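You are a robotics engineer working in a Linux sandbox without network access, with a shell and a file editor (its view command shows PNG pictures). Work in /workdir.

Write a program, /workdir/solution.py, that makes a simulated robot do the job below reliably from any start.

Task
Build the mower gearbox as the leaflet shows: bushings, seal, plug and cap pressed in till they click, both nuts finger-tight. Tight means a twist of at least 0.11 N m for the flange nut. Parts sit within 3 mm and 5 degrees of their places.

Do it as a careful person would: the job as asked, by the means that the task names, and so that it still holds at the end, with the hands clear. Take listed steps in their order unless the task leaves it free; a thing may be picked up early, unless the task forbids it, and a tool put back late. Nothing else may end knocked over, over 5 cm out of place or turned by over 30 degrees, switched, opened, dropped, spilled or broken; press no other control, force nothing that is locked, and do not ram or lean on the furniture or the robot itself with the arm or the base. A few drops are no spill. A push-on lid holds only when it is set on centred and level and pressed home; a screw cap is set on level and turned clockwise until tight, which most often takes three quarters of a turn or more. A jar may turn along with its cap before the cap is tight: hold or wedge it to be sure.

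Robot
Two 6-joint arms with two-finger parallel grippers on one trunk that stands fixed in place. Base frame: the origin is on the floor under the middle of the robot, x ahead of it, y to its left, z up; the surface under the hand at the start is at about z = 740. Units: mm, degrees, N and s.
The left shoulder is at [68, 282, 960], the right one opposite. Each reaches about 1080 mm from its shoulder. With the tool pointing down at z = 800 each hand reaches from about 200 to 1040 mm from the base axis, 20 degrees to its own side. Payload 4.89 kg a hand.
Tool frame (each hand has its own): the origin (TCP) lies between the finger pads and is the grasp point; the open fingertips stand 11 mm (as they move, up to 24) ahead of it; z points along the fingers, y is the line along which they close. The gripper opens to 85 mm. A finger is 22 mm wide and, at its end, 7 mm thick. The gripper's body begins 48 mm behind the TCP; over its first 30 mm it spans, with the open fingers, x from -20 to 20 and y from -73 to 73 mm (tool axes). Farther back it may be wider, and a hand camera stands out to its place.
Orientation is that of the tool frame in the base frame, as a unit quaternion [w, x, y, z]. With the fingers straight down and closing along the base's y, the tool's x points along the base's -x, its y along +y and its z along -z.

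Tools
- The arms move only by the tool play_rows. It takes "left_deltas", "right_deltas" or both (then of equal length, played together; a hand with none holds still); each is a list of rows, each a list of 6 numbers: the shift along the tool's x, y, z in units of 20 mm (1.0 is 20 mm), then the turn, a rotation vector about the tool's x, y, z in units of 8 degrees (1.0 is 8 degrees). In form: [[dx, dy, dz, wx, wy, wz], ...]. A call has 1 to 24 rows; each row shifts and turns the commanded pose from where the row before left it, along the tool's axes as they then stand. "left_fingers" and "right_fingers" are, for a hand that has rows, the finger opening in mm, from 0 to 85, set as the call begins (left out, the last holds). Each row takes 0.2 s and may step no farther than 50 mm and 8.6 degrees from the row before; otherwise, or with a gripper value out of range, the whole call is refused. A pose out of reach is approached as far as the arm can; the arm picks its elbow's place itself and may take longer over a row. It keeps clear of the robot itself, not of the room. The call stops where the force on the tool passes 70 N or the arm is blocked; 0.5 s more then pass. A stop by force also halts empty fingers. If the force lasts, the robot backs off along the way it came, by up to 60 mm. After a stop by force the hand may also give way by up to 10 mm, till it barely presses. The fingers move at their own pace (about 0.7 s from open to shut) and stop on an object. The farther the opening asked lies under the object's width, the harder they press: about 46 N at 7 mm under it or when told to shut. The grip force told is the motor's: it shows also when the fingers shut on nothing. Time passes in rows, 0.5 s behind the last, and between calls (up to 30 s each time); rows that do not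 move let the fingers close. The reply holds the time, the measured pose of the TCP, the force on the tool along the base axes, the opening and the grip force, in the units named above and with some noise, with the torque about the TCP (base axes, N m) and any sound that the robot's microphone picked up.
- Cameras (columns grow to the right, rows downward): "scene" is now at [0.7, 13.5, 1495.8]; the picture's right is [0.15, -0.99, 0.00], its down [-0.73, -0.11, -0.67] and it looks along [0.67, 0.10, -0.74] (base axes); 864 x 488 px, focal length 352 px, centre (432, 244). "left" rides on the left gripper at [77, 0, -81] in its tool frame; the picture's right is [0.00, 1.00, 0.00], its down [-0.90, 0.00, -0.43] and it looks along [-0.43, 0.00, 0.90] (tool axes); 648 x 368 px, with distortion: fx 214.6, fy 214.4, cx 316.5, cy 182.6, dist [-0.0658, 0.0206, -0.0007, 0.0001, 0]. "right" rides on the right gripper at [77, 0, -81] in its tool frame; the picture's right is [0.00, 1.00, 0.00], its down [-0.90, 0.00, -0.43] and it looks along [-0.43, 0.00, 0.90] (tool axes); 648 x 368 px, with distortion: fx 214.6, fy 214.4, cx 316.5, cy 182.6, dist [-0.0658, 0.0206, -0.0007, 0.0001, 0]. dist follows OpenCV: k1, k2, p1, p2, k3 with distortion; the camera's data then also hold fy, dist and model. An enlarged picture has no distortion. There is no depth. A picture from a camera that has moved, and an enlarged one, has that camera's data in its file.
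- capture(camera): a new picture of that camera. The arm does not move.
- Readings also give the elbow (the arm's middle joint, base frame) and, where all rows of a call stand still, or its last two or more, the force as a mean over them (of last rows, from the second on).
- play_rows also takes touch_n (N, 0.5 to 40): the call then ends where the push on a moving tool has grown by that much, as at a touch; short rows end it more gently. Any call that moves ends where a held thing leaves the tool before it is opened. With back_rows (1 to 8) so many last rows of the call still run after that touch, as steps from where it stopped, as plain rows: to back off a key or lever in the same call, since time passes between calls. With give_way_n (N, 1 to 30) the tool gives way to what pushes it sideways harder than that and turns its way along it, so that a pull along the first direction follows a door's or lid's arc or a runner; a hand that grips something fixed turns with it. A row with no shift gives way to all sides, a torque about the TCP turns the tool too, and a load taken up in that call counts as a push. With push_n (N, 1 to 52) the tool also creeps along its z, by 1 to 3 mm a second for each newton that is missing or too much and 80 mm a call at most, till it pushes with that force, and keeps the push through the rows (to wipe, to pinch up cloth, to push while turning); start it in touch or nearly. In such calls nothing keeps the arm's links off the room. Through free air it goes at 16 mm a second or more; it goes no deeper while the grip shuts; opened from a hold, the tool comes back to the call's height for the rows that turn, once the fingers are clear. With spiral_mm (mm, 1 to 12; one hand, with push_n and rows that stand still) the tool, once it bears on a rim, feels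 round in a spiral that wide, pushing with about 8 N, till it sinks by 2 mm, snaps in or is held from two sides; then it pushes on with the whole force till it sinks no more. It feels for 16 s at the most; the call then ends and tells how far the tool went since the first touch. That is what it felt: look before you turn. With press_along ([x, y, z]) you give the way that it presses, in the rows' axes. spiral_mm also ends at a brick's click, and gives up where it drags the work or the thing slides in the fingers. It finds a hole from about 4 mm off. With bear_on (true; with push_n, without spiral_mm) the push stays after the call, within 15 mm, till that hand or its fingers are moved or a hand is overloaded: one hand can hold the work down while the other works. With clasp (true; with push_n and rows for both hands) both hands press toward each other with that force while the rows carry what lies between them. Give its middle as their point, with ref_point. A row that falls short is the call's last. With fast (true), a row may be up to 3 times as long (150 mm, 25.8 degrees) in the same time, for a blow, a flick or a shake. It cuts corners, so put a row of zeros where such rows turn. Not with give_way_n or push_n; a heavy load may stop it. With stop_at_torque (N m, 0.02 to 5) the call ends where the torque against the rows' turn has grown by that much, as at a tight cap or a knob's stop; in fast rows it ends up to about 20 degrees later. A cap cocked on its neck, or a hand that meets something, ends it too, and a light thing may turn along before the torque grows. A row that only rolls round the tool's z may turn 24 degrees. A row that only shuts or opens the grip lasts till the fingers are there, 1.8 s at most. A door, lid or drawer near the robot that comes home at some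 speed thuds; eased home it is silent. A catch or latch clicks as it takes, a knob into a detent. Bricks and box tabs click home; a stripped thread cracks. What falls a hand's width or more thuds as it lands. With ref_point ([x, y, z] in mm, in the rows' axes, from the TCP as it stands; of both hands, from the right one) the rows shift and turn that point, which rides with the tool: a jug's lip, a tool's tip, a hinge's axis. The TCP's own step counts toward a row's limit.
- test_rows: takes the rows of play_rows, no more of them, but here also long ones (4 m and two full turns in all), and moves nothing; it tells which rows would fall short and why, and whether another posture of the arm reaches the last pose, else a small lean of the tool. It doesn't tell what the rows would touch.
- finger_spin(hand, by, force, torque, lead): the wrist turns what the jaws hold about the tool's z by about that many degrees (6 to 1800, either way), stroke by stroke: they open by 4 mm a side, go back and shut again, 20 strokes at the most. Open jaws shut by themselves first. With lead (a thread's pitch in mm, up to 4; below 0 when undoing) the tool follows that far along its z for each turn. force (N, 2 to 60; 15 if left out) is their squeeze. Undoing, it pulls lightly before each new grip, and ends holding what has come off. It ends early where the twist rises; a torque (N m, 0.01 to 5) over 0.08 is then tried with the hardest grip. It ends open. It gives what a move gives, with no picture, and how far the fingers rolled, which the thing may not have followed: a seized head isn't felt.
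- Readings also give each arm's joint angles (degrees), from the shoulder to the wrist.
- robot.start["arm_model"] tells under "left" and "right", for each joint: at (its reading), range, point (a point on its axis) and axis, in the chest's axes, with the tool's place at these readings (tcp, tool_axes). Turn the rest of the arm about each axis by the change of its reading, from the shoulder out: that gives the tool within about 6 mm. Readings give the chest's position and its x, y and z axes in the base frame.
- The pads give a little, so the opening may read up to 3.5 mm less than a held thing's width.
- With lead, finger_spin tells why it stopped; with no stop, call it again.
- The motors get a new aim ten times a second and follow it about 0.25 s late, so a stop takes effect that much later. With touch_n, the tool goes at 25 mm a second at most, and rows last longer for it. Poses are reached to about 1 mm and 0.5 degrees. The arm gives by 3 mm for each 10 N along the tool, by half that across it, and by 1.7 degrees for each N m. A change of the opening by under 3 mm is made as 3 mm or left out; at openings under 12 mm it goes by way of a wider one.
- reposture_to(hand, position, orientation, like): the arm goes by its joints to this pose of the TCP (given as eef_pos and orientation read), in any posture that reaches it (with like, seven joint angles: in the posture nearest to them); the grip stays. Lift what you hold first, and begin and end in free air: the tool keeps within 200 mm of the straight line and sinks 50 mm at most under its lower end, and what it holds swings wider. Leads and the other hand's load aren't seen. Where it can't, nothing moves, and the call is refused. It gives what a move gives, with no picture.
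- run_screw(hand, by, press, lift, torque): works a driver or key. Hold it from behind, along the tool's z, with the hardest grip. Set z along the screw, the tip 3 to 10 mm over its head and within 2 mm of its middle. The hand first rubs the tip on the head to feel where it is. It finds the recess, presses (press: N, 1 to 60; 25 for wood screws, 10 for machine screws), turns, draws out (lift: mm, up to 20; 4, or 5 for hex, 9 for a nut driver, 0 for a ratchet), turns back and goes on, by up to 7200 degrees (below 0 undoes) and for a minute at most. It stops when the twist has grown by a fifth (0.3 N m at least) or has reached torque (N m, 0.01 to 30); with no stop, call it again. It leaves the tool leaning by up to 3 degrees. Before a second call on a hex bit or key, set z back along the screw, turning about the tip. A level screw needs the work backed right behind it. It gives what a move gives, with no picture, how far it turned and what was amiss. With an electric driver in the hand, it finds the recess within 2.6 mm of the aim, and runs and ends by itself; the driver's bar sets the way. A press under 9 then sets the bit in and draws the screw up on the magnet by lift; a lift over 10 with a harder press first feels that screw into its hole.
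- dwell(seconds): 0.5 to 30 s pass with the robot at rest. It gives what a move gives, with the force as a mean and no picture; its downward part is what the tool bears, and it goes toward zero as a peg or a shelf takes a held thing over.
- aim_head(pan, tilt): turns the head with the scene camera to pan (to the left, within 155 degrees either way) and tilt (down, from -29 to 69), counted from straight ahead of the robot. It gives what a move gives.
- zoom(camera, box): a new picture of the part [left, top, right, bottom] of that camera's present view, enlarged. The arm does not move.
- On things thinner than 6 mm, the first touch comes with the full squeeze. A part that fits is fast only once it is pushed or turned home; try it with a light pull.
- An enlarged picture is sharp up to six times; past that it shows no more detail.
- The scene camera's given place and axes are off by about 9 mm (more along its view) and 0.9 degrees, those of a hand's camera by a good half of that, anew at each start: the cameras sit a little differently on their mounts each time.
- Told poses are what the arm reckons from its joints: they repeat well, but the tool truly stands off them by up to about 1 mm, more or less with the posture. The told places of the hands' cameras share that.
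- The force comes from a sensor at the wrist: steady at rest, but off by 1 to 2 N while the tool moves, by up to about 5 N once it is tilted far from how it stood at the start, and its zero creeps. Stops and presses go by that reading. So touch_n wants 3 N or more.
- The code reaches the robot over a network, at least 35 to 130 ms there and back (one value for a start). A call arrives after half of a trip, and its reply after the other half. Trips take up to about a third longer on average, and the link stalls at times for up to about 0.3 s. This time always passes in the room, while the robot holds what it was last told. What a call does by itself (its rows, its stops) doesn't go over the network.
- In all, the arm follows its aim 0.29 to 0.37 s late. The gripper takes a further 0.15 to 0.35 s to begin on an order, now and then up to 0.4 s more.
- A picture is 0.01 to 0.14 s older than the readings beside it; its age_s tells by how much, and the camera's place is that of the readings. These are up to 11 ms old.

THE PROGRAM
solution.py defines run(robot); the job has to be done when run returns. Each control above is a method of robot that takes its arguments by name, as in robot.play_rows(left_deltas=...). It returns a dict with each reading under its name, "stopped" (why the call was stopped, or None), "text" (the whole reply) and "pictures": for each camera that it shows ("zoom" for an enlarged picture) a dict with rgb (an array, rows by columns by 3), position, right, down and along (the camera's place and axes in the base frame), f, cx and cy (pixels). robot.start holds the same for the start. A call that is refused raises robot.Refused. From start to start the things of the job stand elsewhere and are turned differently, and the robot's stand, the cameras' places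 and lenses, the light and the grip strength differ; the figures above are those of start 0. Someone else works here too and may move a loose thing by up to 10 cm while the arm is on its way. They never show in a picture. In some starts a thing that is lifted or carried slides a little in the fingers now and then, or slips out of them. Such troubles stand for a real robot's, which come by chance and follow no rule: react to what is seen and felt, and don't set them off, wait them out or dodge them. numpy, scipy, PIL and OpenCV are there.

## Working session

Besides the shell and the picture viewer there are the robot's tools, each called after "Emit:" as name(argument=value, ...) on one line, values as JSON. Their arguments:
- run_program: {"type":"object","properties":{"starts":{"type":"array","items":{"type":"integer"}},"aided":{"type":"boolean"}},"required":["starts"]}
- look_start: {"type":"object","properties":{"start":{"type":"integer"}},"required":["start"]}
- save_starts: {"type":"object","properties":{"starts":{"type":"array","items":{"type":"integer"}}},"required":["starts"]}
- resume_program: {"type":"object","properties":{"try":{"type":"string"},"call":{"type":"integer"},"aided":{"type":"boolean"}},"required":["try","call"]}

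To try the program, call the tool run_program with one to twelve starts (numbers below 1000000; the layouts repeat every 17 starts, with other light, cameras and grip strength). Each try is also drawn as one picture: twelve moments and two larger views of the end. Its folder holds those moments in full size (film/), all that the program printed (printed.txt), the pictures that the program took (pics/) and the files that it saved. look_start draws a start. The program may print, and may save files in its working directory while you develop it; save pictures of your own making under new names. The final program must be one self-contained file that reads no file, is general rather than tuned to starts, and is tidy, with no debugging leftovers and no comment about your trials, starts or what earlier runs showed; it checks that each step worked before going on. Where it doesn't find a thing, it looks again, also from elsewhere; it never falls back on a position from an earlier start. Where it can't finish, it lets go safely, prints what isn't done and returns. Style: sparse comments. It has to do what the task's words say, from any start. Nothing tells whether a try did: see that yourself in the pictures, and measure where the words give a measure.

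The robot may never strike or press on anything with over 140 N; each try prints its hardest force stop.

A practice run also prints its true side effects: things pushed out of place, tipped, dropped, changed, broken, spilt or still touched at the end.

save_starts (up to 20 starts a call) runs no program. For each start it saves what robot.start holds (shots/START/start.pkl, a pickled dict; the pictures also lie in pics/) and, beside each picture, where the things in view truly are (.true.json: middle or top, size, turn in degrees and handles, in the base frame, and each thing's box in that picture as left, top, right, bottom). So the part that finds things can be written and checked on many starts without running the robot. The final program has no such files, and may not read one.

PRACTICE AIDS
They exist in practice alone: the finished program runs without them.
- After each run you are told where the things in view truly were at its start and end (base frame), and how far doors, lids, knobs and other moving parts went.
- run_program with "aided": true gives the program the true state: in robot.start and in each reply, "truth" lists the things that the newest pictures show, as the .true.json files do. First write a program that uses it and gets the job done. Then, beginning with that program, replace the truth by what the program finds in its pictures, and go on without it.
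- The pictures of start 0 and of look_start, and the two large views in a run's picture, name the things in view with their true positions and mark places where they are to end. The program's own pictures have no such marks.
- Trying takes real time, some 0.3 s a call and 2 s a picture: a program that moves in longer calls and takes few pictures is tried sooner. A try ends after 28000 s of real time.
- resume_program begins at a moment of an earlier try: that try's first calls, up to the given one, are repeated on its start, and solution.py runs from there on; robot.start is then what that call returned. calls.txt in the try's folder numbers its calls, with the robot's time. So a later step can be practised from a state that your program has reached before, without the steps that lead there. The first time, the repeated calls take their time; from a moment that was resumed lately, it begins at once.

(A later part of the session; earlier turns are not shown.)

```bash
cd /workdir/dev; cat src/50_bench.py
```

```text
# ---------------------------------------------------------------- the bench

LOW, HIGH = np.array([330.0, -620.0]), np.array([1190.0, 760.0])
CELL = 4.0
USUAL = {INPUT: 0.55, OUTPUT: 0.65, CLUSTER: 0.68, DOWEL: 0.68}
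ROUGH = (3, 3, 6, 0.3, 0.3, 3)


def stances(shape, z=0.0):
    period = {INPUT: 30, CLUSTER: 360 / 26}.get(shape, shape.period)
    count = 90 if period == 360 else 4 if period else 1
    return [move(z=z) @ turn(z=a) for a in np.linspace(0, period, count, endpoint=False)]


def showing(views, thing):
    ends = apply(thing.T, [(0, 0, 0), (0, 0, min(thing.shape.height, 56))])
    return [view for view in views if view.shows(view.project(ends)).all()]


def make_out(top, views, shape, z=0.0):
    """The places where a large thing may stand as (support, thing), the likeliest first."""
    found = []
    for score, guess in top.find(shape, stances(shape, z), 5):
        own = [view for view in views if view.shows(view.project(guess.middle))]
        for view in sorted(own, key=lambda view: -len(view.trace(guess)[0]))[:2]:
            thing = Thing(shape, guess.T)
            spot(thing, view, 20, slack=ROUGH, swing=4)
            support = fit_ends(thing, view, ROUGH)
            thing.T = move(*thing.place[:2], guess.place[2]) @ turn(z=heading(thing.T))
            found.append((score + support, support, thing))
    return [hit[1:] for hit in sorted(found, key=lambda hit: -hit[0])]


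def gone(thing, views, others):
    """Whether the views would show the thing if it were still there, and do not."""
    own = [view for view in showing(views, thing) if len(view.trace(thing, others)[0]) > 0.5 * len(thing.edges(view.eye)[0])]
    supports = [fit(Thing(thing.shape, thing.T), [view], STANDING, (2.5, 1.5, 1.2, 1), others) for view in own]
    return bool(own) and max(supports) < 0.55 * USUAL.get(thing.shape, 0.85)


def overlap(a, b):
    """Whether two things would stand in each other."""
    small, large = sorted((a, b), key=lambda thing: thing.shape.radius)
    if norm(a.middle[:2] - b.middle[:2]) > large.shape.radius + large.shape.height:
        return False
    hull = cv2.convexHull(np.float32(large.skin()[:, :2]))
    return cv2.pointPolygonTest(hull, tuple(map(float, small.middle[:2])), True) > -0.6 * small.shape.radius


def paint(grid, points, margin, value, low=LOW):
    """Sets the cells that lie under the points' hull, grown by the margin."""
    hull = cv2.convexHull(np.int32((points[:, 1::-1] - low[::-1]) / CELL + 0.5))
    cv2.fillConvexPoly(grid, hull, value)
    cv2.polylines(grid, [hull], True, value, max(1, round(2 * margin / CELL)))
    return grid


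class Bench:
    """What stands where, as far as the cameras have seen."""

    def __init__(self):
        self.loose, self.wrong, self.rack = [], [], None
        self.cells = np.dstack(np.meshgrid(*(np.arange(a, b, CELL) for a, b in zip(LOW, HIGH)), [BENCH], indexing="ij"))
        self.covered, self.wood, self.sure = np.zeros((3, *self.cells.shape[:2]), "u1")
        self.strangers = np.zeros((0, 3))

    def learn_wood(self, views):
        tints = [view.tint(self.cells)[view.shows(view.project(self.cells))] for view in views]
        views[0].camera.wood = np.median(np.vstack(tints), axis=0)[:2]

    def chart(self, views, known):
        """Maps what else covers the wood, and takes it to be the taller the wider it is."""
        wood, seen = bare(views, self.cells, known)
        self.wood[seen], self.covered[seen] = wood[seen], ~wood[seen]
        for thing in known:
            paint(self.covered, thing.skin(), 6 + thing.shape.height / 5, 0)
        taken = cv2.medianBlur(self.covered, 3) & (np.cumsum(self.wood, axis=0) > 12)
        depth = CELL * cv2.distanceTransform(taken, cv2.DIST_L2, 3)
        count = np.cumsum(taken, axis=0)
        run = CELL * (count - np.maximum.accumulate(count * (1 - taken), axis=0))
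        large = cv2.dilate(np.uint8(depth > 45), np.ones((31, 31))) > 0
        height = np.minimum(12 + 2.2 * np.where(large, run, depth), 270) * (depth > CELL)
        sparse = np.indices(height.shape).sum(0) % 3 == 0
        self.strangers = np.vstack([self.cells[(height > z) & (sparse | (depth < 12))] + (0, 0, z + 10)
                                    for z in range(10, 270, 20)])

    def free_places(self, thing, known, margin):
        """Where on the bench the thing could stand, turned as it is, with this much room all round."""
        free = self.sure.copy()
        free[cv2.medianBlur(self.covered, 3) > 0] = 0
        for other in known:
            paint(free, other.skin(), 2, 0)
        size = int((thing.shape.radius + margin) / CELL) + 1
        stamp = paint(np.zeros((2 * size + 1,) * 2, "u1"), thing.skin(), margin, 1, thing.place[:2] - size * CELL)
        return self.cells[::3, ::3][cv2.erode(free, stamp, borderValue=0)[::3, ::3] > 0]

    def foot(self, camera, place):
        """The height at which a thing stands there: a hole of the rack takes it 6 mm over the bench."""
        holes = apply(self.rack.T, [(x, y, 0) for x, y in RACK_HOLES])
        return camera.bench + 6 * (norm(holes[:, :2] - place[:2], axis=1).min() < 6)

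    def on_wood(self, thing, views):
        """The share of bare wood round a thing."""
        if overlap(thing, self.rack):
            return float(thing.place[2] > self.rack.place[2] + 3)
        wood, seen = bare(views, thing.place + ring(thing.shape.radius + 7, 0)[:, :3])
        return wood.sum() / max(seen.sum(), 1)

    def suspects(self, views, shapes, low, high, known):
        """Things of these shapes that the views of one camera may show, each with its merit."""
        camera, out = views[0].camera, []
        top = TopView(views, low, high, 1.0, camera.bench)
        for shape in shapes:
            found = top.find(shape, stances(shape), 25)
            if shape in (INPUT, IDLER, OUTPUT, DOWEL):
                found += [hit for hit in top.find(shape, stances(shape, 6), 25) if overlap(hit[1], self.rack)]
            for _, thing in found:
                own = showing(views, thing)
                if not own or abs(thing.place[2] - self.foot(camera, thing.place)) > 1:
                    continue
                doubt = 0.3 * max(off_colour(thing, own) - 0.7, 0) + max(0.85 - self.on_wood(thing, own), 0)
                if doubt > 0.5 or any(overlap(thing, other) for other in known):
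                    continue
                racked = thing.place[2] > camera.bench + 3
                fits = [Thing(shape, thing.T) for _ in own]
                support = np.mean([fit(t, [view], (1, 1, 0.7, 0.005, 0.005, 5), (1.5, 1.2, 1)) for t, view in zip(fits, own)])
                doubt += 0.1 * max(np.ptp([t.place[:2] for t in fits], axis=0).max() - 1, 0)
                doubt += {IDLER: 0.3 * (not racked), DOWEL: 0.4 * racked}.get(shape, 0)
                doubt += 0.25 * sum(other.shape is shape and overlap(thing, other) for other in self.wrong)
                out.append((support / USUAL.get(shape, 0.85) - doubt, thing))
        return out

    def admit(self, suspects, wanted):
        """Takes the likeliest suspects as the wanted things."""
        wanted = list(wanted)
        for merit, thing in sorted(suspects, key=lambda hit: -hit[0] + 0.4 * (hit[1].shape is DOWEL)):
            if merit > 0.55 and thing.shape in wanted and not any(overlap(thing, other) for other in self.loose):
                wanted.remove(thing.shape)
                self.loose.append(thing)
```

```bash
cd /workdir/dev; cat src/60_worker.py
```

```text
# ---------------------------------------------------------------- finding and handling things

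# Height of the fingertips over the thing's foot; width there; the turns of the hand that suit it.
Grip = namedtuple("Grip", "tip width every phase x squeeze", defaults=(0, 0, 0, 10))
GRIPS = {
    CASE: Grip(6, 76, 180), COVER: Grip(15, 76, 180), BUSHING: Grip(6.5, 22), INPUT: Grip(32, 15),
    IDLER: Grip(30, 9.9), CLUSTER: Grip(15, 26.7, 30, 15), OUTPUT: Grip(52, 9.9), DOWEL: Grip(13, 10),
    NUT: Grip(3.5, 13.8, 60), PLUG: Grip(9, 16), SEAL: Grip(1.8, 24.2, squeeze=3.4), PULLEY: Grip(1.2, 47.8),
    CAP: Grip(2.5, 18),
}
BY_THE_BOSS = Grip(35, 24.8, x=BORES[1])
Plan = namedtuple("Plan", "merit thing hand grip yaw pitch opening")
PITCHES = (0, 12, 24, 36)
CRUISE = 118.0


def grasp_pose(thing, grip, yaw, pitch=0.0):
    """A tilted finger takes a low thing near its lower corner."""
    aside = -np.clip(pitch / 3, -5, 5) * (thing.shape.height < 20)
    tip = max(grip.tip, 1.2 + (11 - abs(aside)) * abs(np.sin(np.radians(pitch))))
    if grip.every:
        yaw += wrap(heading(thing.T) + grip.phase - yaw, grip.every)
    return tool(apply(thing.T, (grip.x, 0, tip)), yaw, pitch) @ move(-aside, 0, -fingertip(grip.width))


def planned_hold(plan):
    return inv(grasp_pose(plan.thing, plan.grip, plan.yaw, plan.pitch)) @ plan.thing.T


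class Mover:
    """Brings the hands and their cameras to places, clear of what is known to stand on the bench."""

    def __init__(self, robot):
        self.rig, self.bench = Rig(robot), Bench()
        self.hands = self.rig.hands
        self.case, self.built = None, {}

    def things(self, *without):
        things = self.case, self.bench.rack, *self.bench.loose, *self.built.values()
        return [thing for thing in things if thing is not None and thing not in without]

    def cloud(self, place, *without):
        """Points on everything near a place."""
        points = np.vstack([self.bench.strangers] + [thing.skin() for thing in self.things(*without)])
        return points[norm(points[:, :2] - place[:2], axis=1) < 280]

    def home(self, hand):
        return tool((400, 520 * hand.side, BENCH + 270), 0)

    def parked(self, hand):
        return norm(hand.aim[:3, 3] - self.home(hand)[:3, 3]) < 30

    def hand_for(self, point):
        return max(self.hands, key=lambda h: (h.spans(point), not self.parked(h), -norm(point - h.shoulder)))

    def leeway(self, hand, way):
        """How far the hand and its load keep from tall strangers along the way, 15 mm at the most."""
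        tall, least = self.bench.strangers[self.bench.strangers[:, 2] > BENCH + CRUISE - 30], 15.0
        for T in (T for a, b in zip(way, way[1:]) for T in hand.between(a, b)):
            least = min(least, clearance(T, 85, tall))
            if hand.load:
                foot = (T @ hand.hold)[:3, 3]
                beside = tall[tall[:, 2] > foot[2] - 15, :2] - foot[:2]
                least = min(least, norm(beside, axis=1).min(initial=999) - hand.load.shape.radius)
        return least

    def route(self, hand, goal):
        """Up over the parts, across and down to the goal; tall things are passed on the robot's side."""
        if norm(goal[:2, 3] - hand.aim[:2, 3]) < 5 and norm(gap(hand.aim, goal)[3:]) < 4:
            return [(goal, 25)]
        ends = [above(T, max(hand.camera.bench + CRUISE - hand.lowest(T), 0)) for T in (hand.aim, goal)]
        ways = [ends] + [[ends[0], *(move(min(x - T[0, 3], 0)) @ T for T in ends), ends[1]] for x in (720, 560)]
        way = max(ways, key=lambda way: self.leeway(hand, way))
        path = [(way[0], 30)] * bool(way[0][2, 3] > hand.aim[2, 3] + 3) + way[1:]
        return path + [None, (goal, 20)] * bool(way[-1][2, 3] > goal[2, 3])

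    def park(self, hand):
        if not self.parked(hand):
            hand.go(*self.route(hand, self.home(hand)))

    def travel(self, hand, goal, fingers=None):
        self.park(self.hands[hand.side > 0])
        hand.go(*self.route(hand, goal), fingers=fingers)

    def look_at(self, hand, point, yaw, distance, pitch=0.0, slant=0.0, fingers=None):
        """Brings the camera over a point, or as near to that as reach and room allow."""
        cloud = self.cloud(point, hand.load)
        for aside, farther in product((0, 45, -45, 90, -90), (0, 40, 90)):
            for T in hand.lookouts(point, yaw + aside, distance + farther, pitch, slant):
                if hand.lowest(T) > hand.camera.bench + CRUISE and clearance(T, 85, cloud) > 20:
                    return self.travel(hand, T, fingers)
        raise Trouble("there is no place to look from")


class Finder(Mover):
    """Keeps track of where things are; doubt is a thing whose place has to be looked at again."""

    def __init__(self, robot):
        super().__init__(robot)
        self.doubt, self.scans = None, 0

    def casting(self):
        """The topmost casting of the gearbox."""
        return next((thing for thing in self.built.values() if thing.shape is COVER), self.case)

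    def shift_gearbox(self, T):
        """Moves the whole gearbox so that its topmost casting has this pose."""
        shift = T @ inv(self.casting().T)
        for thing in (self.case, *self.built.values()):
            thing.T = shift @ thing.T

    def scan(self):
        """Both cameras go over the bench, each time a little aside of before; returns the views of each."""
        for hand in self.hands:
            self.park(hand)
        groups, shift = [[] for _ in self.hands], (0, 55, -55)[self.scans % 3]
        self.scans += 1
        for y, order in ((130, 1), (-130, -1)):
            for x, distance in ((470, 320), (645, 320), (820, 320), (1000, 390))[::order]:
                points = [np.array([x - abs(shift), 70 + 260 * hand.side + y + shift, BENCH]) for hand in self.hands]
                self.rig.go({hand: [next(hand.lookouts(p, 0, distance, 0, 10))] for hand, p in zip(self.hands, points)})
                for views, hand, p in zip(groups, self.hands, points):
                    views.append(hand.snap([p + (a, b, 0) for a in (-125, 125 + 30 * (x > 900)) for b in (-170, 170)], 0))
        return groups

    def calibrate(self, hand, candidates):
        """Corrects the hand's camera on the first of these castings that proves to be one."""
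        for thing in candidates:
            base, views = hand.plane(tool(thing.place, 0))[0], []
            for yaw, *how in ((-110, 270, 0, 12), (-50, 300, -20, 24), (0, 250, 0, 0), (110, 270, 0, 12), (110, 250, 20, 8)):
                self.look_at(hand, thing.middle, base + yaw, *how)
                views.append(hand.snap(thing.skin(), 12))
            support = calibrate(Thing(thing.shape, thing.T), views)
            note("calibrated", hand.name, thing.shape.name, support, gap(np.eye(4), hand.camera.fix), hand.camera.bench, hand.camera.grey)
            if support > 0.55:
                return
            hand.camera.reset()
        raise Trouble("the castings were not found")

    def feel_bench(self, hand):
        """Touches a free place with shut fingers, which tells the height of the bench and so of the camera."""
        places = self.bench.free_places(Thing(PULLEY, self.case.T), self.things(), 30)
        for place in sorted(places[hand.spans(places, 70)], key=lambda p: norm(p - self.case.place))[:1]:
            goal = tool((*place[:2], hand.camera.bench + fingertip(0)), hand.plane(tool(place, 0))[0])
            self.travel(hand, above(goal, 12), 0)
            hand.lower(goal, 4, 8)
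            hand.press(6, 4)
            rise = hand.pose[2, 3] - goal[2, 3]
            hand.go((above(goal, 25), 10))
            note("bench", hand.name, rise, hand.camera.bench + rise)
            if abs(rise) < 4.5:
                hand.camera.bench += rise
                hand.camera.fix = inv(hand.mount) @ move(z=-rise) @ hand.mount @ hand.camera.fix

    def explore(self):
        """Finds the castings, corrects both cameras on them, and then makes out the other things."""
        groups = self.scan()
        views = sum(groups, [])

        def large_things():
            top = TopView(views, LOW, HIGH, 3.0, BENCH)
            found = [[thing for _, thing in make_out(top, views, shape)] for shape in (CASE, COVER, RACK)]
            if not all(found):
                raise Trouble("the castings were not found")
            self.case, self.bench.loose, self.bench.rack = found[0][0], found[1][:1], found[2][0]
            for own in groups:
                self.bench.learn_wood(own)
            return found

        cases, covers, _ = large_things()
        self.bench.chart(views, self.things())
        for hand in self.hands:
            self.calibrate(hand, sorted((cases[0], covers[0]), key=lambda t: norm(t.place - hand.shoulder)))
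        large_things()
        self.take_stock(groups, LOW, HIGH)
        paint(self.bench.sure, np.vstack([thing.skin() for thing in self.things()]), 60, 1)
        for hand in self.hands[::-1]:
            self.feel_bench(hand)

    def take_stock(self, groups, low, high):
        """Finds the small parts that are missing and charts the rest of what the views show."""
        have = [thing.shape for thing in self.things() + [hand.load for hand in self.hands if hand.load]]
        wanted = [shape for shape in KIT for _ in range(KIT[shape][0] - have.count(shape))]
        castings, suspects = [thing for thing in self.things() if thing.shape in (CASE, COVER)], []
        for views in groups * bool(wanted):
            eyes = np.array([view.eye[:2] for view in views])
            patch = np.maximum(low, eyes.min(0) - 230), np.minimum(high, eyes.max(0) + (340, 230))
            suspects += self.bench.suspects(views, dict.fromkeys(wanted), *patch, castings)
        self.bench.admit(suspects, wanted)
        self.bench.chart(sum(groups, []), self.things())
        note("stock", [(t.shape.name, t.place.round().tolist()) for t in self.bench.loose if t.shape in wanted], "of", len(wanted))

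    def look_again(self, everywhere):
        """Brings what is known up to date round the doubted thing, or all over the bench."""
        if everywhere:
            groups, low, high = self.scan(), LOW, HIGH
        else:
            place, views = self.doubt.place, []
            hand = max(self.hands, key=lambda h: (h.spans(place, -60), not h.load, -norm(place - h.shoulder)))
            for aside in (-70, 70):
                point = np.array([place[0], place[1] + aside, BENCH])
                self.look_at(hand, point, 0, 330, 0, 6)
                views.append(hand.snap([point + (a, b, 0) for a in (-135, 135) for b in (-170, 170)], 0))
            groups, low, high = [views], place[:2] - 220, place[:2] + 220
        views, casting, doubted, self.doubt = sum(groups, []), self.casting(), self.doubt, None
        for thing in (casting, self.bench.rack, *self.bench.loose):
            if any(thing is hand.load for hand in self.hands):
                continue
            if not (thing is doubted and thing.shape not in KIT or gone(thing, views, self.things())):
                continue
            note("gone", thing.shape.name, thing.place)
            if thing.shape in KIT:
                self.bench.loose.remove(thing)
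                continue
            top = TopView(views, low, high, 3.0, BENCH)
            for support, seen in make_out(top, views, thing.shape, thing.place[2] - BENCH)[:1]:
                note("large", support, seen.place, heading(seen.T))
                if support > 0.5 and thing is casting:
                    flipped = bool(self.built) and abs(wrap(heading(seen.T) - heading(thing.T))) > 90
                    self.shift_gearbox(seen.T @ turn(z=180 * flipped))
                elif support > 0.5:
                    thing.T = seen.T
        self.take_stock(groups, low, high)

    def lost(self, thing):
        """Notes that a thing is not where it was thought to be."""
        self.doubt = thing
        if thing.shape in KIT and thing in self.bench.loose:
            self.bench.loose.remove(thing)
            self.bench.wrong.append(thing)
        return Trouble(f"the {thing.shape.name} is not where it was")

    def inspect(self, hand, thing, yaw, fingers=None):
        """Measures a loose thing from above."""
        large = thing.shape not in KIT
        self.look_at(hand, apply(thing.T, (0, 0, min(thing.shape.height, 50))), yaw, 235, 0, 6 * large, fingers)
        view, others = hand.snap(thing.skin(), 14), self.things(thing)
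        seen = Thing(thing.shape, above(thing.T, self.bench.foot(hand.camera, thing.place) - thing.place[2]))
        support = spot(seen, view, 10, others, swing=8 if large else 180)
        if large:
            support = fit_ends(seen, view)
        doubt = 0 if large else 0.12 * max(off_colour(seen, [view]) - 1.5, 0)
        note("inspect", thing.shape.name, support, seen.place - thing.place, doubt)
        show("inspect", view, [seen], others)
        if support - doubt < 0.55:
            raise self.lost(thing)
        thing.T = seen.T

    def measure_gearbox(self, hand):
        casting, view = self.casting(), hand.snap(self.case.skin(), 16)
        seen = Thing(casting.shape, above(casting.T, hand.camera.bench - self.case.place[2]))
        start, others = seen.T, self.things(casting, self.case)
        support = spot(seen, view, 22, others, (2, 2, 0.4, 0.005, 0.005, 3), 8)
        if not self.built:
            support = fit_ends(seen, view)
        note("case", support, gap(start, seen.T), seen.place)
        show("case", view, [seen], others)
        if support < 0.5:
            raise self.lost(casting)
        self.shift_gearbox(above(seen.T, start[2, 3] - seen.place[2]))


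class Handler(Finder):
    """Takes things up and puts them down."""

    def holder(self):
        return next((hand for hand in self.hands if hand.load), None)

    def grasps(self, thing, pitch, grip):
        """The ways to take a thing with room for the hand, the best first."""
        cloud, plans = self.cloud(thing.place, thing), []
        if thing.shape not in KIT:
            skin = thing.shape.skin
            jutting = (skin[:, 2] > grip.tip + 4) & (np.abs(skin[:, 0] - grip.x) > 20)
            cloud = np.vstack([cloud, apply(thing.T, skin[jutting])])
        body = np.vstack([corners(b) for b in gripper_boxes(85)[:3]])
        yaws = heading(thing.T) + grip.phase + np.arange(0, 360, grip.every or 15)
        for hand, yaw, pitch in product(self.hands, yaws, {pitch, -pitch}):
            T = grasp_pose(thing, grip, yaw, pitch)
            if not (hand.reaches(T) and hand.reaches(above(T, 100), -12)) or apply(T, body)[:, 2].min() < BENCH + 15:
                continue
            for spare in (18, 9):
                opening = min(grip.width + spare, 85)
                room = clearance(T, opening, cloud)
                if room > 3.5:
                    merit = min(room, 14) + spare / 3 - abs(hand.roll(T)) / 25 - hand.stretch(T) / 100 - self.parked(hand)
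                    plans.append(Plan(merit, thing, hand, grip, yaw, pitch, opening))
                    break
        return sorted(plans, key=lambda plan: -plan.merit)

    def take(self, plan):
        _, thing, hand, grip, yaw, pitch, opening = plan
        note("plan", thing.shape.name, hand.name, plan.merit, yaw, pitch, opening, thing.place)
        self.inspect(hand, thing, yaw, opening)
        goal = grasp_pose(thing, grip, yaw, pitch)
        self.travel(hand, above(goal, thing.place[2] + thing.shape.height + 8 - hand.lowest(goal)))
        seen, view = Thing(thing.shape, thing.T), hand.snap(thing.skin(), 6)
        support = fit(seen, [view], STANDING, (2, 1.5, 1, 0.6, 0.4), self.things(thing))
        note("second", support, gap(goal, move(*seen.place - thing.place) @ goal)[:3])
        show("second", view, [seen], self.things(thing))
        if support < 0.35 or norm(seen.place - thing.place) > 3:
            raise self.lost(thing)
        if hand.lower(goal, 10, 0, 5) > 2.5:
            self.doubt = thing
            raise Trouble(f"something is in the way of the {thing.shape.name}")
        asked = max(grip.width - grip.squeeze, 0)
        hand.grip(asked)
        note("gripped", hand.opening, hand.read("grip_force"), hand.read("ft_force"), gap(goal, hand.pose))
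        if not max(grip.width - 4, asked + 0.7) < hand.opening < grip.width + 2.5:
            hand.grip(opening)
            raise self.lost(thing)
        hand.load, hand.grasp, hand.width, hand.misses = thing, grip, hand.opening, 0
        hand.hold = inv(hand.pose) @ thing.T
        hand.hold[1, 3] -= apply(hand.hold, (grip.x, 0, grip.tip))[1]
        if grip.every:
            hand.hold = hand.hold @ turn(z=wrap(heading(hand.pose @ DOWN) - heading(thing.T) - grip.phase, grip.every))
        if thing in self.bench.loose:
            self.bench.loose.remove(thing)

    def measure_load(self, hand):
        """Sees how the load sits in the fingers now, for it may have slid or tipped."""
        thing, shape = hand.load, hand.load.shape
        view = hand.snap(thing.skin(), 12)
        view.blockers.remove(thing)
        pinch = hand.grasp.x, 0, hand.grasp.tip + 4
        pads = move(*apply(hand.hold, pinch))
        frame, spans = inv(hand.hold) @ pads, (1.5, 1.2, 0.8, 0.5, 0.3)

        def slid(xs=(0,), zs=(0,), tilts=(0,)):
            return [hand.pose @ pads @ move(x, 0, z) @ turn(y=a) @ inv(frame) for x, z, a in product(xs, zs, tilts)]

        seen, tipped = Thing(shape, thing.T), Thing(shape, thing.T)
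        groups = [slid(), slid(zs=np.arange(-8, 18, 0.8)), slid(xs=np.arange(-10, 10, 0.7))]
        support = fit_best(seen, view, groups, (2, 1, 2, 0.1, 0.005, 2), spans, frame=frame)
        groups = [[seen.T]] + [slid(zs=np.arange(-2, 9, 1.5), tilts=s * np.arange(3, 25, 3)) for s in (1, -1)]
        better = fit_best(tipped, view, groups, (2, 1, 2, 0.1, 4, 2), spans, frame=frame) - support
        tilt = gap(thing.T @ frame, tipped.T @ frame)[4]
        note("load", shape.name, support, gap(thing.T @ frame, seen.T @ frame), better, gap(thing.T @ frame, tipped.T @ frame))
        show("load", view, [Thing(shape, thing.T)])
        if better > 0.02 and abs(tilt) > 0.8 + 50 / max(shape.height, 2 * shape.radius):
            seen, support = tipped, support + better
        if support < 0.42:
            raise Trouble(f"the {shape.name} is not seen in the fingers")
        # The distance from the camera is the least certain, so a slide across the fingers is doubted that far.
        hold = inv(hand.pose) @ seen.T
        ray = apply(hold, pinch) - (hand.mount @ hand.camera.fix)[:3, 3]
        limit = 25 / (shape.radius + shape.height)
        hand.hold = move(*ray / ray[0] * np.clip(pads[0, 3] - apply(hold, pinch)[0], -limit, limit)) @ hold
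        thing.T = hand.pose @ hand.hold

    def release(self, hand):
        thing, hand.load = hand.load, None
        hand.grip(hand.opening + 9)
        return thing

    def burden(self, places):
        """How awkward the loose parts would be to bring to the case if it stood at each of these places."""
        ears = apply(self.case.T, [(x, y, 0) for x, y in STUDS + DOWEL_HOLES]) - self.case.place
        able = np.array([hand.spans(places[:, None] + ears, 10).all(1) for hand in self.hands])
        total = 99.0 * ~able.any(0)
        for thing in self.bench.loose:
            costs = [[0 if hand.spans(thing.place) else 0.3 if hand.spans(thing.place, -100) else 1] for hand in self.hands]
            total += np.where(able, costs, 1).min(0)
        return total

    def places_for(self, thing):
        """Free places where the hands can get at the thing, the best first."""
        rated = []
        for crowding, margin in enumerate((45, 30, 18)):
            places = self.bench.free_places(thing, self.things(thing), margin)
            costs = self.burden(places) if thing is self.case else sum(3 * ~hand.spans(places, 50) for hand in self.hands)
            rated += zip(costs + crowding + norm(places[:, :2] - thing.place[:2], axis=1) / 400, places)
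        return [place for cost, place in sorted(rated, key=lambda pair: pair[0])[:60] if cost < 99]

    def landing(self, hand, thing, hold, places):
        """Where this hand can stand the thing, if anywhere."""
        for place in places:
            T = move(*place[:2], hand.camera.bench) @ turn(z=heading(thing.T))
            if hand.reaches(T @ inv(hold)) and clearance(T @ inv(hold), 85, self.cloud(place, thing)) > 4:
                return T
        return None

    def take_to_move(self, things):
        """Takes up one of these things in any way that lets it be stood at a handier place."""
        places = {thing: self.places_for(thing) for thing in things}
        for pitch, thing in product(PITCHES, things):
            for grip in [GRIPS[thing.shape]] + [BY_THE_BOSS] * (thing.shape is COVER):
                for plan in self.grasps(thing, pitch, grip):
                    if self.landing(plan.hand, thing, planned_hold(plan), places[thing]) is not None:
                        return self.take(plan)
        self.doubt = things[0]
        raise Trouble(f"the {things[0].shape.name} cannot be got at")

    def put_down(self, hand):
        thing = hand.load
        T = self.landing(hand, thing, hand.hold, self.places_for(thing))
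        if T is None:
            raise Trouble(f"there is no place for the {thing.shape.name}")
        note("put down", thing.shape.name, T[:3, 3])
        self.travel(hand, above(T @ inv(hand.hold), 30))
        with suppress(Trouble):
            self.measure_load(hand)
        goal = T @ inv(hand.hold)
        hand.go((above(goal, 22), 8), (above(goal, 8), 8))
        if hand.lower(goal, 6, 12) > 5:
            paint(self.bench.sure, apply(T, thing.shape.skin), 10, 0)
            raise Trouble(f"something is in the way of the {thing.shape.name}")
        self.release(hand).T = T
        if thing is not self.case:
            self.bench.loose.append(thing)
        hand.go((above(hand.aim, thing.shape.height - hand.grasp.tip + 10), 12))
```

```bash
cd /workdir/dev; cat src/70_job.py; cat devhooks.py tail_run.py S.py build.py sub.py; cat /tmp/t5.py
```

```text
# ---------------------------------------------------------------- the gearbox

# Where a part's foot ends up in the case. Then heights over that place: where it can first touch,
# under which it is surely in, and where teeth or flats that do not match would stop it.
Seat = namedtuple("Seat", "shape x y z entry inside mesh", defaults=(None,))
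LEAFLET = [
    *(Seat(BUSHING, x, 0, 4.3, 7.7, 5.3) for x in BORES),
    Seat(INPUT, BORES[0], 0, 3.5, 12.5, 2.5),
    Seat(IDLER, BORES[1], 0, 3.5, 12.5, 2.5),
    Seat(CLUSTER, BORES[1], 0, 16, 42.5, 2.5, 10.7),
    Seat(OUTPUT, BORES[2], 0, 3.5, 19.5, 2.5, 19.5),
    *(Seat(DOWEL, x, y, 13, 11, 2.5) for x, y in DOWEL_HOLES),
    Seat(COVER, 0, 0, 24, 47, 2.5),
    *(Seat(NUT, x, y, 57, 14, 8.5) for x, y in STUDS),
    Seat(PLUG, BORES[1], 0, 61, 8, 5),
    Seat(SEAL, BORES[2], 0, 69, 22.2, 16),
    Seat(PULLEY, BORES[0], 0, 69, 25.8, 2.5, 13.5),
    Seat(CAP, BORES[0], 0, 84.5, 10.3, 6),
]
PRESSED = (BUSHING, PLUG, SEAL, CAP)
MATES = {CLUSTER: INPUT, OUTPUT: CLUSTER, PULLEY: INPUT}
TWIST = 0.17
ATTEMPTS = 9


class Builder(Handler):
    def __init__(self, robot):
        super().__init__(robot)
        self.done = []

    def seat_pose(self, seat, yaw=0.0):
        return self.case.T @ move(seat.x, seat.y, seat.z) @ turn(z=yaw)

    def mate(self, seat):
        return next((other for other in self.built if other.shape is MATES.get(seat.shape)), None)

    def phase(self, seat):
        """A turn in the case that lets a part go on, and after how many degrees the next one comes."""
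        if seat.shape not in MATES:
            return 0, 360 if seat.shape is COVER else 15
        mate = heading(inv(self.case.T) @ self.built[self.mate(seat)].T)
        return (mate, 60) if seat.shape is PULLEY else ((180 - wrap(mate, 30) * 12) / 26, 360 / 26)

    def seatings(self, hand, seat, hold):
        """The turns in the case with which this hand can fit the part, the best first."""
        cloud, found = self.cloud(self.case.place), []
        first, every = self.phase(seat)
        for yaw in first + np.arange(0, 359, every):
            T = self.seat_pose(seat, yaw) @ inv(hold)
            if hand.reaches(T) and hand.reaches(above(T, CRUISE - seat.z), -10):
                room = clearance(above(T, 3), min(GRIPS[seat.shape].width + 9, 85), cloud)
                across = abs(wrap(heading(T @ DOWN) - heading(self.case.T), 180))
                found.append((min(room, 8) - across / 30 - abs(hand.roll(T)) / 60, room, yaw))
        return [yaw for _, room, yaw in sorted(found, reverse=True) if room > 0.5]

    def bring_case(self):
        """Moves the case to where the hands can work on it, if it stands too awkwardly."""
        if not self.holder():
            places = np.array([self.case.place, *self.places_for(self.case)[:1]])
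            burden = self.burden(places)
            note("burden", burden, places)
            if burden[0] < burden[-1] + 2.5:
                return
            self.take_to_move([self.case])
        self.put_down(self.holder())

    def fetch(self, seat):
        """Takes up a part for the seat, if possible so that the same hand can fit it."""
        if not any(thing.shape is seat.shape for thing in self.bench.loose):
            self.look_again(True)
        things = [thing for thing in self.bench.loose if thing.shape is seat.shape]
        if not things:
            raise Trouble(f"the {seat.shape.name} was not found")
        things.sort(key=lambda thing: norm(thing.place - self.case.place))
        for pitch, thing in product(PITCHES, things):
            for plan in self.grasps(thing, pitch, GRIPS[seat.shape]):
                if self.seatings(plan.hand, seat, planned_hold(plan)):
                    return self.take(plan)
        return self.take_to_move(things)

    def supply(self, seat):
        """A hand that holds a part so that it can fit it; a part that is held badly is put down and taken anew."""
        for _ in range(3):
            if not self.holder():
                self.fetch(seat)
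            hand = self.holder()
            if hand.grasp is GRIPS[seat.shape] and hand.misses < 2 and self.seatings(hand, seat, hand.hold):
                return hand
            self.put_down(hand)
        raise Trouble(f"the {seat.shape.name} cannot be brought to its place")

    def hover(self, hand, T):
        """A pose at the height of this one from which the camera sees the gearbox past the load."""
        eye, middle, poses = (T @ hand.mount)[:3, 3], apply(self.case.T, (0, 0, 24)), []
        sideways = sorted((135, -135), key=lambda y: hand.stretch(T @ move(y=-y)))
        for slant, aside in product((12, 18, 5), sideways if hand.load.shape is COVER else [0]):
            ray = (T @ turn(y=-slant))[:3, 2]
            seen = eye + ray * (middle[2] - eye[2]) / ray[2] + aside * T[:3, 1]
            poses.append(move(*(middle - seen)[:2]) @ T)
        return next((P for P in poses if hand.reaches(P, -10) and self.leeway(hand, [T, P]) > 10), T)

    def work_in(self, hand, seat, goal):
        """Lowers the load into its seat, feeling for the hole and the teeth; returns the height that is left."""
        left, twists, spirals = hand.lower(goal, 6 if seat.shape in (NUT, SEAL) else 8), [0.5, -0.25, 0.5], 2
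        while left > seat.inside:
            if seat.mesh and abs(left - seat.mesh) < 3.5:
                if not twists:
                    break
                goal = goal @ hand.hold @ turn(z=twists.pop(0) * self.phase(seat)[1]) @ inv(hand.hold)
                hand.go((above(hand.aim, 5), 5), (above(goal, left + 5), 5))
                left = hand.lower(goal, 8)
                continue
            hand.press(12, spiral_mm=3)
            before, left, spirals = left, hand.pose[2, 3] - goal[2, 3], spirals - 1
            note("spiral", left, gap(goal, hand.pose))
            goal = move(*hand.pose[:2, 3] - goal[:2, 3]) @ goal
            if left > seat.inside and (left > before - 1.5 or spirals < 0):
                break
        return left

    def insert(self, hand, seat):
        yaw = self.seatings(hand, seat, hand.hold)[0]

        def seated(height=0.0):
            return above(self.seat_pose(seat, yaw) @ inv(hand.hold), height)

        self.travel(hand, self.hover(hand, seated(CRUISE - seat.z)))
        hand.misses += 1
        self.measure_load(hand)
        self.measure_gearbox(hand)
        if not any(abs(wrap(other - yaw)) < 1 for other in self.seatings(hand, seat, hand.hold)):
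            raise Trouble(f"the {seat.shape.name} cannot be fitted as it is held")
        self.travel(hand, seated(seat.entry + 18))
        self.measure_load(hand)
        hand.go((seated(seat.entry + 14), 6), (seated(seat.entry + 4), 6))
        left = self.work_in(hand, seat, seated())
        if not -4.5 < left <= seat.inside:
            raise Trouble(f"the {seat.shape.name} did not go in")
        thing = self.built[seat] = self.release(hand)
        thing.T = above(self.seat_pose(seat, heading(inv(self.case.T) @ thing.T)), left * (seat.shape is NUT))

    def upright(self, hand, thing, height, opening, yaws):
        """The fingers straight down on a fitted part's axis, turned as little as room allows."""
        cloud, point = self.cloud(thing.place, thing), apply(thing.T, (0, 0, height + fingertip(opening)))
        poses = [tool(point, yaw) for yaw in sorted(yaws, key=lambda yaw: abs(wrap(yaw - heading(hand.aim @ DOWN))))]
        poses = [T for T in poses if hand.reaches(T, -8)]
        if not poses:
            raise Trouble(f"the {thing.shape.name} is out of reach")
        return max(poses, key=lambda T: min(clearance(T, opening, cloud), 1))

    def press_home(self, seat):
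        """Presses with the fingertips, for the seal astride its shaft, till the part clicks."""
        thing, opening = self.built[seat], 12.5 * (seat.shape is SEAL)
        hand = self.hand_for(thing.place)
        top = self.upright(hand, thing, seat.shape.height, opening, heading(hand.aim @ DOWN) + np.arange(0, 360, 15))
        self.travel(hand, above(top, seat.inside + 4))
        hand.grip(opening)
        hand.lower(top, 4)
        for force, count in ((50, 12), (52, 20)):
            hand.press(force, count)
            left = hand.pose[2, 3] - top[2, 3]
            note("press", seat.shape.name, left, self.rig.clicked)
            if self.rig.clicked:
                break
        if self.rig.play({hand: hand.rows([(above(top, 8), 10), None])}, 2 * opening):
            hand.aim = hand.pose
        hand.settle()
        if not self.rig.clicked:
            raise Trouble(f"the {seat.shape.name} did not click")

    def tighten(self, seat):
        nut, grip = self.built[seat], GRIPS[NUT]
        hand = self.hand_for(nut.place)
        start = self.upright(hand, nut, grip.tip + 0.5, grip.width, heading(nut.T) + np.arange(0, 360, 60))
        self.travel(hand, start, grip.width + 9)
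        stopped, first = None, nut.T
        for _ in range(6):
            stopped = self.rig.call("finger_spin", hand=hand.name, by=1800, force=20, torque=TWIST, lead=1.25)["stopped"]
            hand.aim, nut.T = hand.pose, above(first, hand.pose[2, 3] - start[2, 3])
            note("spin", nut.place[2] - self.seat_pose(seat)[2, 3], hand.read("moment"))
            if stopped:
                break
        hand.grip(grip.width + 9)
        if "torque asked" not in (stopped or "") or nut.place[2] > self.seat_pose(seat)[2, 3] + 3:
            raise Trouble("the nut did not come tight")
        nut.T = self.seat_pose(seat)

    def check(self, seat):
        """Sees that a part is in its place and how it is turned there."""
        thing = self.built[seat]
        hand = self.hand_for(thing.place)
        for aside in (0, 80):
            self.look_at(hand, apply(thing.T, (0, 0, seat.shape.height)), heading(hand.aim @ DOWN) + aside, 180, 0, 18)
            self.measure_gearbox(hand)
            seen, view, others = Thing(seat.shape, thing.T), hand.snap(thing.skin(), 6), self.things(thing)
            fit(seen, [view], (0.6, 0.6, 1, 0.1, 0.1, 3), (2, 1.5, 1), others)
            support = fit_best(seen, view, phases(seen), (0.6, 0.6, 1, 0.1, 0.1, 3), (1, 0.7, 0.5, 0.3), others)
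            note("verify", seat.shape.name, support, gap(thing.T, seen.T))
            show("verify", view, [seen], others)
            if support > 0.42 and norm(seen.place - thing.place) < 3:
                thing.T = thing.T @ turn(z=heading(inv(thing.T) @ seen.T))
                return
        if seat not in self.done:
            del self.built[seat]
            raise self.lost(thing)

    def install(self, seat):
        if seat in self.built:
            self.check(seat)
        else:
            if self.mate(seat) and not self.holder():
                self.check(self.mate(seat))
            hand = self.supply(seat)
            self.rig.clicked = False
            self.insert(hand, seat)
        if seat.shape in PRESSED:
            self.press_home(seat)
        elif seat.shape is NUT:
            self.tighten(seat)
        else:
            self.check(seat)
        self.done.append(seat)

    def recover(self, looks):
        """Takes up the state that a failed step has left; returns how often it has looked round by now."""
        for hand in self.hands:
            hand.aim = hand.pose
        hand = self.holder()
        if hand and not self.still_held(hand):
            thing, hand.load = hand.load, None
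            note("dropped", thing.shape.name, thing.place)
            thing.T = move(*thing.place[:2], hand.camera.bench) @ turn(z=heading(thing.T))
            self.bench.loose += [thing] * (thing.shape is COVER)
            self.doubt = thing
        if self.doubt is None:
            return looks
        self.look_again(looks % 2 == 1)
        return looks + 1

    def still_held(self, hand):
        if hand.opening < hand.width - 4:
            return False
        try:
            self.measure_load(hand)
        except Trouble:
            return hand.opening > hand.width - 1
        return True

    def persist(self, step, *arguments):
        """Repeats a step till it has worked."""
        looks = 0
        for attempt in range(ATTEMPTS):
            try:
                if attempt:
                    looks = self.recover(looks)
                return step(*arguments)
            except Trouble as trouble:
                note("TROUBLE", trouble)
                if attempt == ATTEMPTS - 1:
                    raise

    def withdraw(self):
        """Puts down what is still held and takes the hands away."""
        if self.holder():
            self.put_down(self.holder())
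        for hand in self.hands:
            self.park(hand)


def run(robot):
    builder = Builder(robot)
    try:
        builder.persist(builder.explore)
        builder.persist(builder.bring_case)
        for seat in LEAFLET:
            builder.persist(builder.install, seat)
        print("The gearbox is built.")
    except Trouble as trouble:
        print(f"Stopped: {trouble}. Not done:", ", ".join(seat.shape.name for seat in LEAFLET if seat not in builder.done))
    try:
        builder.persist(builder.withdraw)
    except Trouble as trouble:
        print(f"The hands are not clear: {trouble}.")

import pickle, time, os, traceback
np.set_printoptions(suppress=True, precision=2, linewidth=250)
LOG = open('log.txt', 'w', buffering=1)
def note(*a):
    LOG.write('      ' + ' '.join('%.2f' % x if isinstance(x, (float, np.floating)) else str(x) for x in a) + '\n')
class Spy:
    def __init__(s, robot, n=0): s.r, s.n, s.start, s.Refused, s.t0 = robot, n, robot.start, robot.Refused, time.time(); s.known = None
    def __getattr__(s, name):
        def f(**k):
            s.n += 1; r = getattr(s.r, name)(**k)
            if name not in ('zoom', 'capture'):
                o = ' '.join(f"{a}={len(b) if a.endswith('deltas') else round(b, 1) if isinstance(b, float) else b}" for a, b in k.items()).replace('_deltas', '')
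                hs = [h for h in ('left', 'right') if h + '_deltas' in k or k.get('hand') == h]
                st = ' '.join(f"{r[h + '_eef_pos']} F{r[h + '_ft_force']} w{r[h + '_gripper_width']}" for h in hs)
                extra = [l for l in r['text'].split('\n') if not l.startswith(('time', 'left_', 'right_', 'left joints', 'right joints', 'chest', 'head pan'))]
                LOG.write(f"#{s.n} t={r.get('time')} r={time.time()-s.t0:.0f} {name.replace('play_rows', '')} {o} {st} {' | '.join(extra).replace('the force on the tool changed by as much as was asked; the commanded pose now lies on the row' + chr(39) + 's line, as far along as the tool got', 'TOUCH')}\n")
            return r
        return f
class P(pickle.Pickler):
    def persistent_id(s, o):
        if isinstance(o, Spy): return 'robot'
        if isinstance(o, (type, Shape, Grip)):
            for k, v in globals().items():
                if v is o: return k
class U(pickle.Unpickler):
    def persistent_load(s, k): return s.robot if k == 'robot' else globals()[k]
def save(job, tag):
    n = job.rig.robot.n
    P(open(f'state_{tag}.pkl', 'wb')).dump((n, job)); LOG.write(f'=== state {tag} at call {n}\n')
def load(spy, path):
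    u = U(open(path, 'rb')); u.robot = spy; spy.n, job = u.load(); return job
def show(tag, view, things, others=()):
    """dev: overlay picture and everything needed to refit offline"""
    os.makedirs('v', exist_ok=True); n = len(os.listdir('v')) // 2
    im = np.ascontiguousarray(view.rgb[..., ::-1]).copy(); raw = cv2.imencode('.png', im)[1]
    for t in things:
        for q in view.trace(t, others)[1]: cv2.circle(im, tuple((q * 16).astype(int).tolist()), 10, (0, 255, 0), -1, cv2.LINE_AA, 4)
    cv2.imwrite(f'v/{n:03d}_{tag}.jpg', im)
    P(open(f'v/{n:03d}_{tag}.pkl', 'wb')).dump(dict(png=raw, told=view.told, K=view.K, camera=view.camera, blockers=view.blockers, things=list(things), others=list(others)))
    note('view', n, tag)
RESUME, LAST = None, 99
_Builder = Builder
def run(robot):
    import resource
    spy = Spy(robot); first = -1
    if RESUME: job = load(spy, RESUME[0]); first = RESUME[1]
    else: job = Builder(spy); job.persist(job.explore)
    try:
        if first < 0: save(job, -1); job.persist(job.bring_case)
        for k, seat in enumerate(LEAFLET):
            if k < first: continue
            save(job, k); note('mem', resource.getrusage(0).ru_maxrss // 1024, 'cpu', time.process_time())
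            if k == LAST: return
            job.persist(job.install, seat)
        print('The gearbox is built.')
    except Trouble as t: print('Stopped', len(job.done), t)
    except Exception: print(traceback.format_exc()); note(traceback.format_exc()); return
    try: job.persist(job.withdraw)
    except Trouble as t: print('not clear', t)
    print('troubles:', [l.strip()[8:70] for l in open('log.txt') if 'TROUBLE' in l][:10])
import sys,pickle,glob,json,time; sys.path.insert(0,'/workdir/dev')
from build import source
open('/tmp/_sol.py','w').write(source())
exec(compile(source(),'/tmp/_sol.py','exec'))
np.set_printoptions(suppress=True,precision=2,linewidth=200)
def draw(view,things,others=(),sc=1,col=(0,255,0),im=None):
    if im is None: im=cv2.resize(view.rgb[...,::-1],None,fx=sc,fy=sc,interpolation=cv2.INTER_CUBIC).copy()
    for t in things:
        for q in view.trace(t,others)[1]: cv2.circle(im,tuple((((q+.5)*sc-.5)*16).astype(int).tolist()),12,col,-1,cv2.LINE_AA,4)
    return im
def sheet(ims,cols,path='/tmp/a.png',w=None):
    w=w or ims[0].shape[1]; h=int(ims[0].shape[0]*w/ims[0].shape[1]); ims=[cv2.resize(i,(w,h),interpolation=cv2.INTER_AREA) for i in ims]
    while len(ims)%cols: ims.append(ims[0]*0)
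    cv2.imwrite(path,np.vstack([np.hstack(ims[k:k+cols]) for k in range(0,len(ims),cols)]))
def label(im,t): cv2.putText(im,t,(4,18),0,.55,(0,0,0),3); cv2.putText(im,t,(4,18),0,.55,(0,255,255),1); return im
NAMES={'gear case':CASE,'gear cover':COVER,'bronze bushing':BUSHING,'input shaft':INPUT,'idler shaft':IDLER,'cluster gear':CLUSTER,'output gear':OUTPUT,'dowel pin':DOWEL,'flange nut':NUT,'vent plug':PLUG,'oil seal':SEAL,'drive pulley':PULLEY,'push cap':CAP}
def truth(start):
    out=[]
    for f in glob.glob(f'/workdir/shots/{start%17}/pics/*.true.json'):
        for t in json.load(open(f))['things']:
            if not any(o['name']==t['name'] and o['centre']==t['centre'] for o in out): out.append(t)
    return out
def view_of(r,fix,w=85): return View(r,fix,[Thing(Shape('g',[],boxes=gripper_boxes(w)[3:]),r['tcp'])])
def load_survey(d):
    o=pickle.load(open(d+'/survey.pkl','rb')); fix={h:Camera() for h in ('left','right')}; V={}; info={}
    for h in fix:
        n,T,raws=o[h+'_cal']; sh={'case':CASE,'cover':COVER}[n]; vs=[view_of(r,fix[h]) for r in raws]; th=Thing(sh,T)
        q=calibrate(th,vs)
        info[h]=(th,q,vs); V[h]=[view_of(r,fix[h]) for r in o['tiles'][h]]
    return o,fix,V,info
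class _U(pickle.Unpickler):
    def persistent_load(s,k): return None if k=='robot' else globals()[k]
    def find_class(s,m,n): return globals()[n] if n in globals() and not m.startswith(('numpy','builtins')) else super().find_class(m,n)
def load_state(p): return _U(open(p,'rb')).load()[1]
def note(*a): print('   ',*a)
def bench_map(job,sc=3):
    B=job.bench; im=np.dstack([B.wood*90+B.sure*25,B.wood*90+B.sure*25,B.wood*90+B.covered*40]).astype('u1')
    for p in B.strangers: ij=np.int32((p[:2]-LOW)/CELL+.5); im[ij[0],ij[1]]=(0,(p[2]>830)*160,min(120+p[2]-740,255))
    im=cv2.resize(im,None,fx=sc,fy=sc,interpolation=cv2.INTER_NEAREST)
    for t in job.things(): ij=np.clip(np.int32((t.skin()[:,:2]-LOW)/CELL*sc+.5),0,np.array(im.shape[:2])-1); im[ij[:,0],ij[:,1]]=(0,255,0)
    return np.ascontiguousarray(im[::-1,::-1])
def pic(f):
    j=json.load(open(f+'.json')); j['rgb']=cv2.imread(f+'.png')[...,::-1].copy(); return j
MOUNT=move(77,0,-81); MOUNT[:3,:3]=np.c_[[0,1,0],[-0.9011,0,-0.4336],[-0.4336,0,0.9011]]
def view_file(f,cam,w=85):
    p=pic(f); return View(p,cam,[Thing(Shape('g',[],boxes=gripper_boxes(w)[3:]),told_pose(p)@inv(MOUNT))])
def zooms(d): return [f[:-4] for f in sorted(glob.glob(d+'/pics/*_zoom.png'))]
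def scan_views(d):
    z=zooms(d)[:16]; cams=[Camera(),Camera()]
    return [[view_file(f,cams[k]) for f in z[k::2]] for k in (0,1)]
def show(*a): pass
def load_view(f):
    d=_U(open(f,'rb')).load(); T=d['told']; K=d['K']
    p=dict(rgb=cv2.imdecode(d['png'],1)[...,::-1].copy(),position=T[:3,3],right=T[:3,0],down=T[:3,1],along=T[:3,2],f=K[0,0],cx=K[0,2],cy=K[1,2])
    return View(p,d['camera'],d['blockers']),d['things'],d['others']
import sys,glob
def source(*tails):
    s=''.join(open(f).read() for f in sorted(glob.glob('/workdir/dev/src/*.py')))
    return s+''.join(('\n'+t+'\n') if '=' in t else open('/workdir/dev/'+t+'.py').read() for t in tails)
if __name__=='__main__':
    s=source(*sys.argv[1:]); compile(s,'solution.py','exec')
    open('/workdir/solution.py','w').write(s); print(len(s.splitlines()),'lines')
def sub(p,*pairs):
    p='/workdir/dev/src/'+p if '/' not in p else p
    s=open(p).read()
    for a,b in pairs:
        assert s.count(a)==1,(p,a,s.count(a)); s=s.replace(a,b)
    open(p,'w').write(s)
def between(p,a,b,new):
    p='/workdir/dev/src/'+p if '/' not in p else p
    s=open(p).read(); assert s.count(a)==1,(p,a,s.count(a)); i=s.index(a); j=s.index(b,i+1) if b else len(s)
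    open(p,'w').write(s[:i]+new+s[j:])
exec(open('/workdir/dev/S.py').read())
import resource
ims=[]
class J(Builder):
    def __init__(s,job): s.__dict__.update(job.__dict__); s.bench=Bench(); s.case=None; s.built={}; s.doubt=None; s.done=[]
base=load_state('runs/013_start7/state_0.pkl')
def note(*a): pass
for d in sorted(glob.glob('runs/009_*')):
    s=int(d.split('start')[1]); o,fix,V,info=load_survey(d); tr=truth(s); t0=time.time(); job=J(base); B=job.bench
    groups=list(V.values()); views=sum(groups,[]); keep={h:(fix[h].fix.copy(),fix[h].grey.copy(),fix[h].bench) for h in fix}
    def large():
        top=TopView(views,LOW,HIGH,3.,BENCH); f=[make_out(top,views,sh) for sh in (CASE,COVER,RACK)]
        job.case,B.loose,B.rack=f[0][0][1],[f[1][0][1]],f[2][0][1]
        for g in groups: B.learn_wood(g)
        for x,n in zip(f,('gear case','gear cover',None)):
            t=[u for u in tr if u['name']==n]; p=x[0][1]
            print('   ',p.shape.name,'%.2f|%.2f'%(x[0][0],max([q for q,u in x if norm(u.place-p.place)>30] or [0])),(p.place[:2]-t[0]['centre'][:2]).round(0) if t else '', round(wrap(heading(p.T)-t[0]['yaw'])) if t else round(heading(p.T)),end=';')
        print()
    for h in fix: fix[h].reset()
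    large(); B.chart(views,job.things()); ims.append(label(bench_map(job,2),str(s)))
    for h in fix: fix[h].fix,fix[h].grey,fix[h].bench=keep[h]
    large(); job.take_stock(groups,LOW,HIGH); paint(B.sure,np.vstack([t.skin() for t in job.things()]),60,1)
    def ok(t): return any(NAMES[x['name']] is t.shape and norm(np.array(x['centre'][:2])-t.place[:2])<4 for x in tr)
    print('start',s,len(B.loose),'unconfirmed',[(t.shape.name,t.place[:2].round().tolist()) for t in B.loose if not ok(t)],'%.1f s'%(time.time()-t0),keep['left'][1],fix['left'].wood,resource.getrusage(0).ru_maxrss//1024,len(B.strangers))
    ims.append(label(bench_map(job,2),str(s))); pickle.dump((job.case.T,[(t.shape.name,t.T) for t in B.loose],B.rack.T,B.covered,B.wood,B.sure,B.strangers),open(f'/tmp/bench{s}.pkl','wb'))
    del o,V,info,views,groups
sheet(ims,4,w=480)
```

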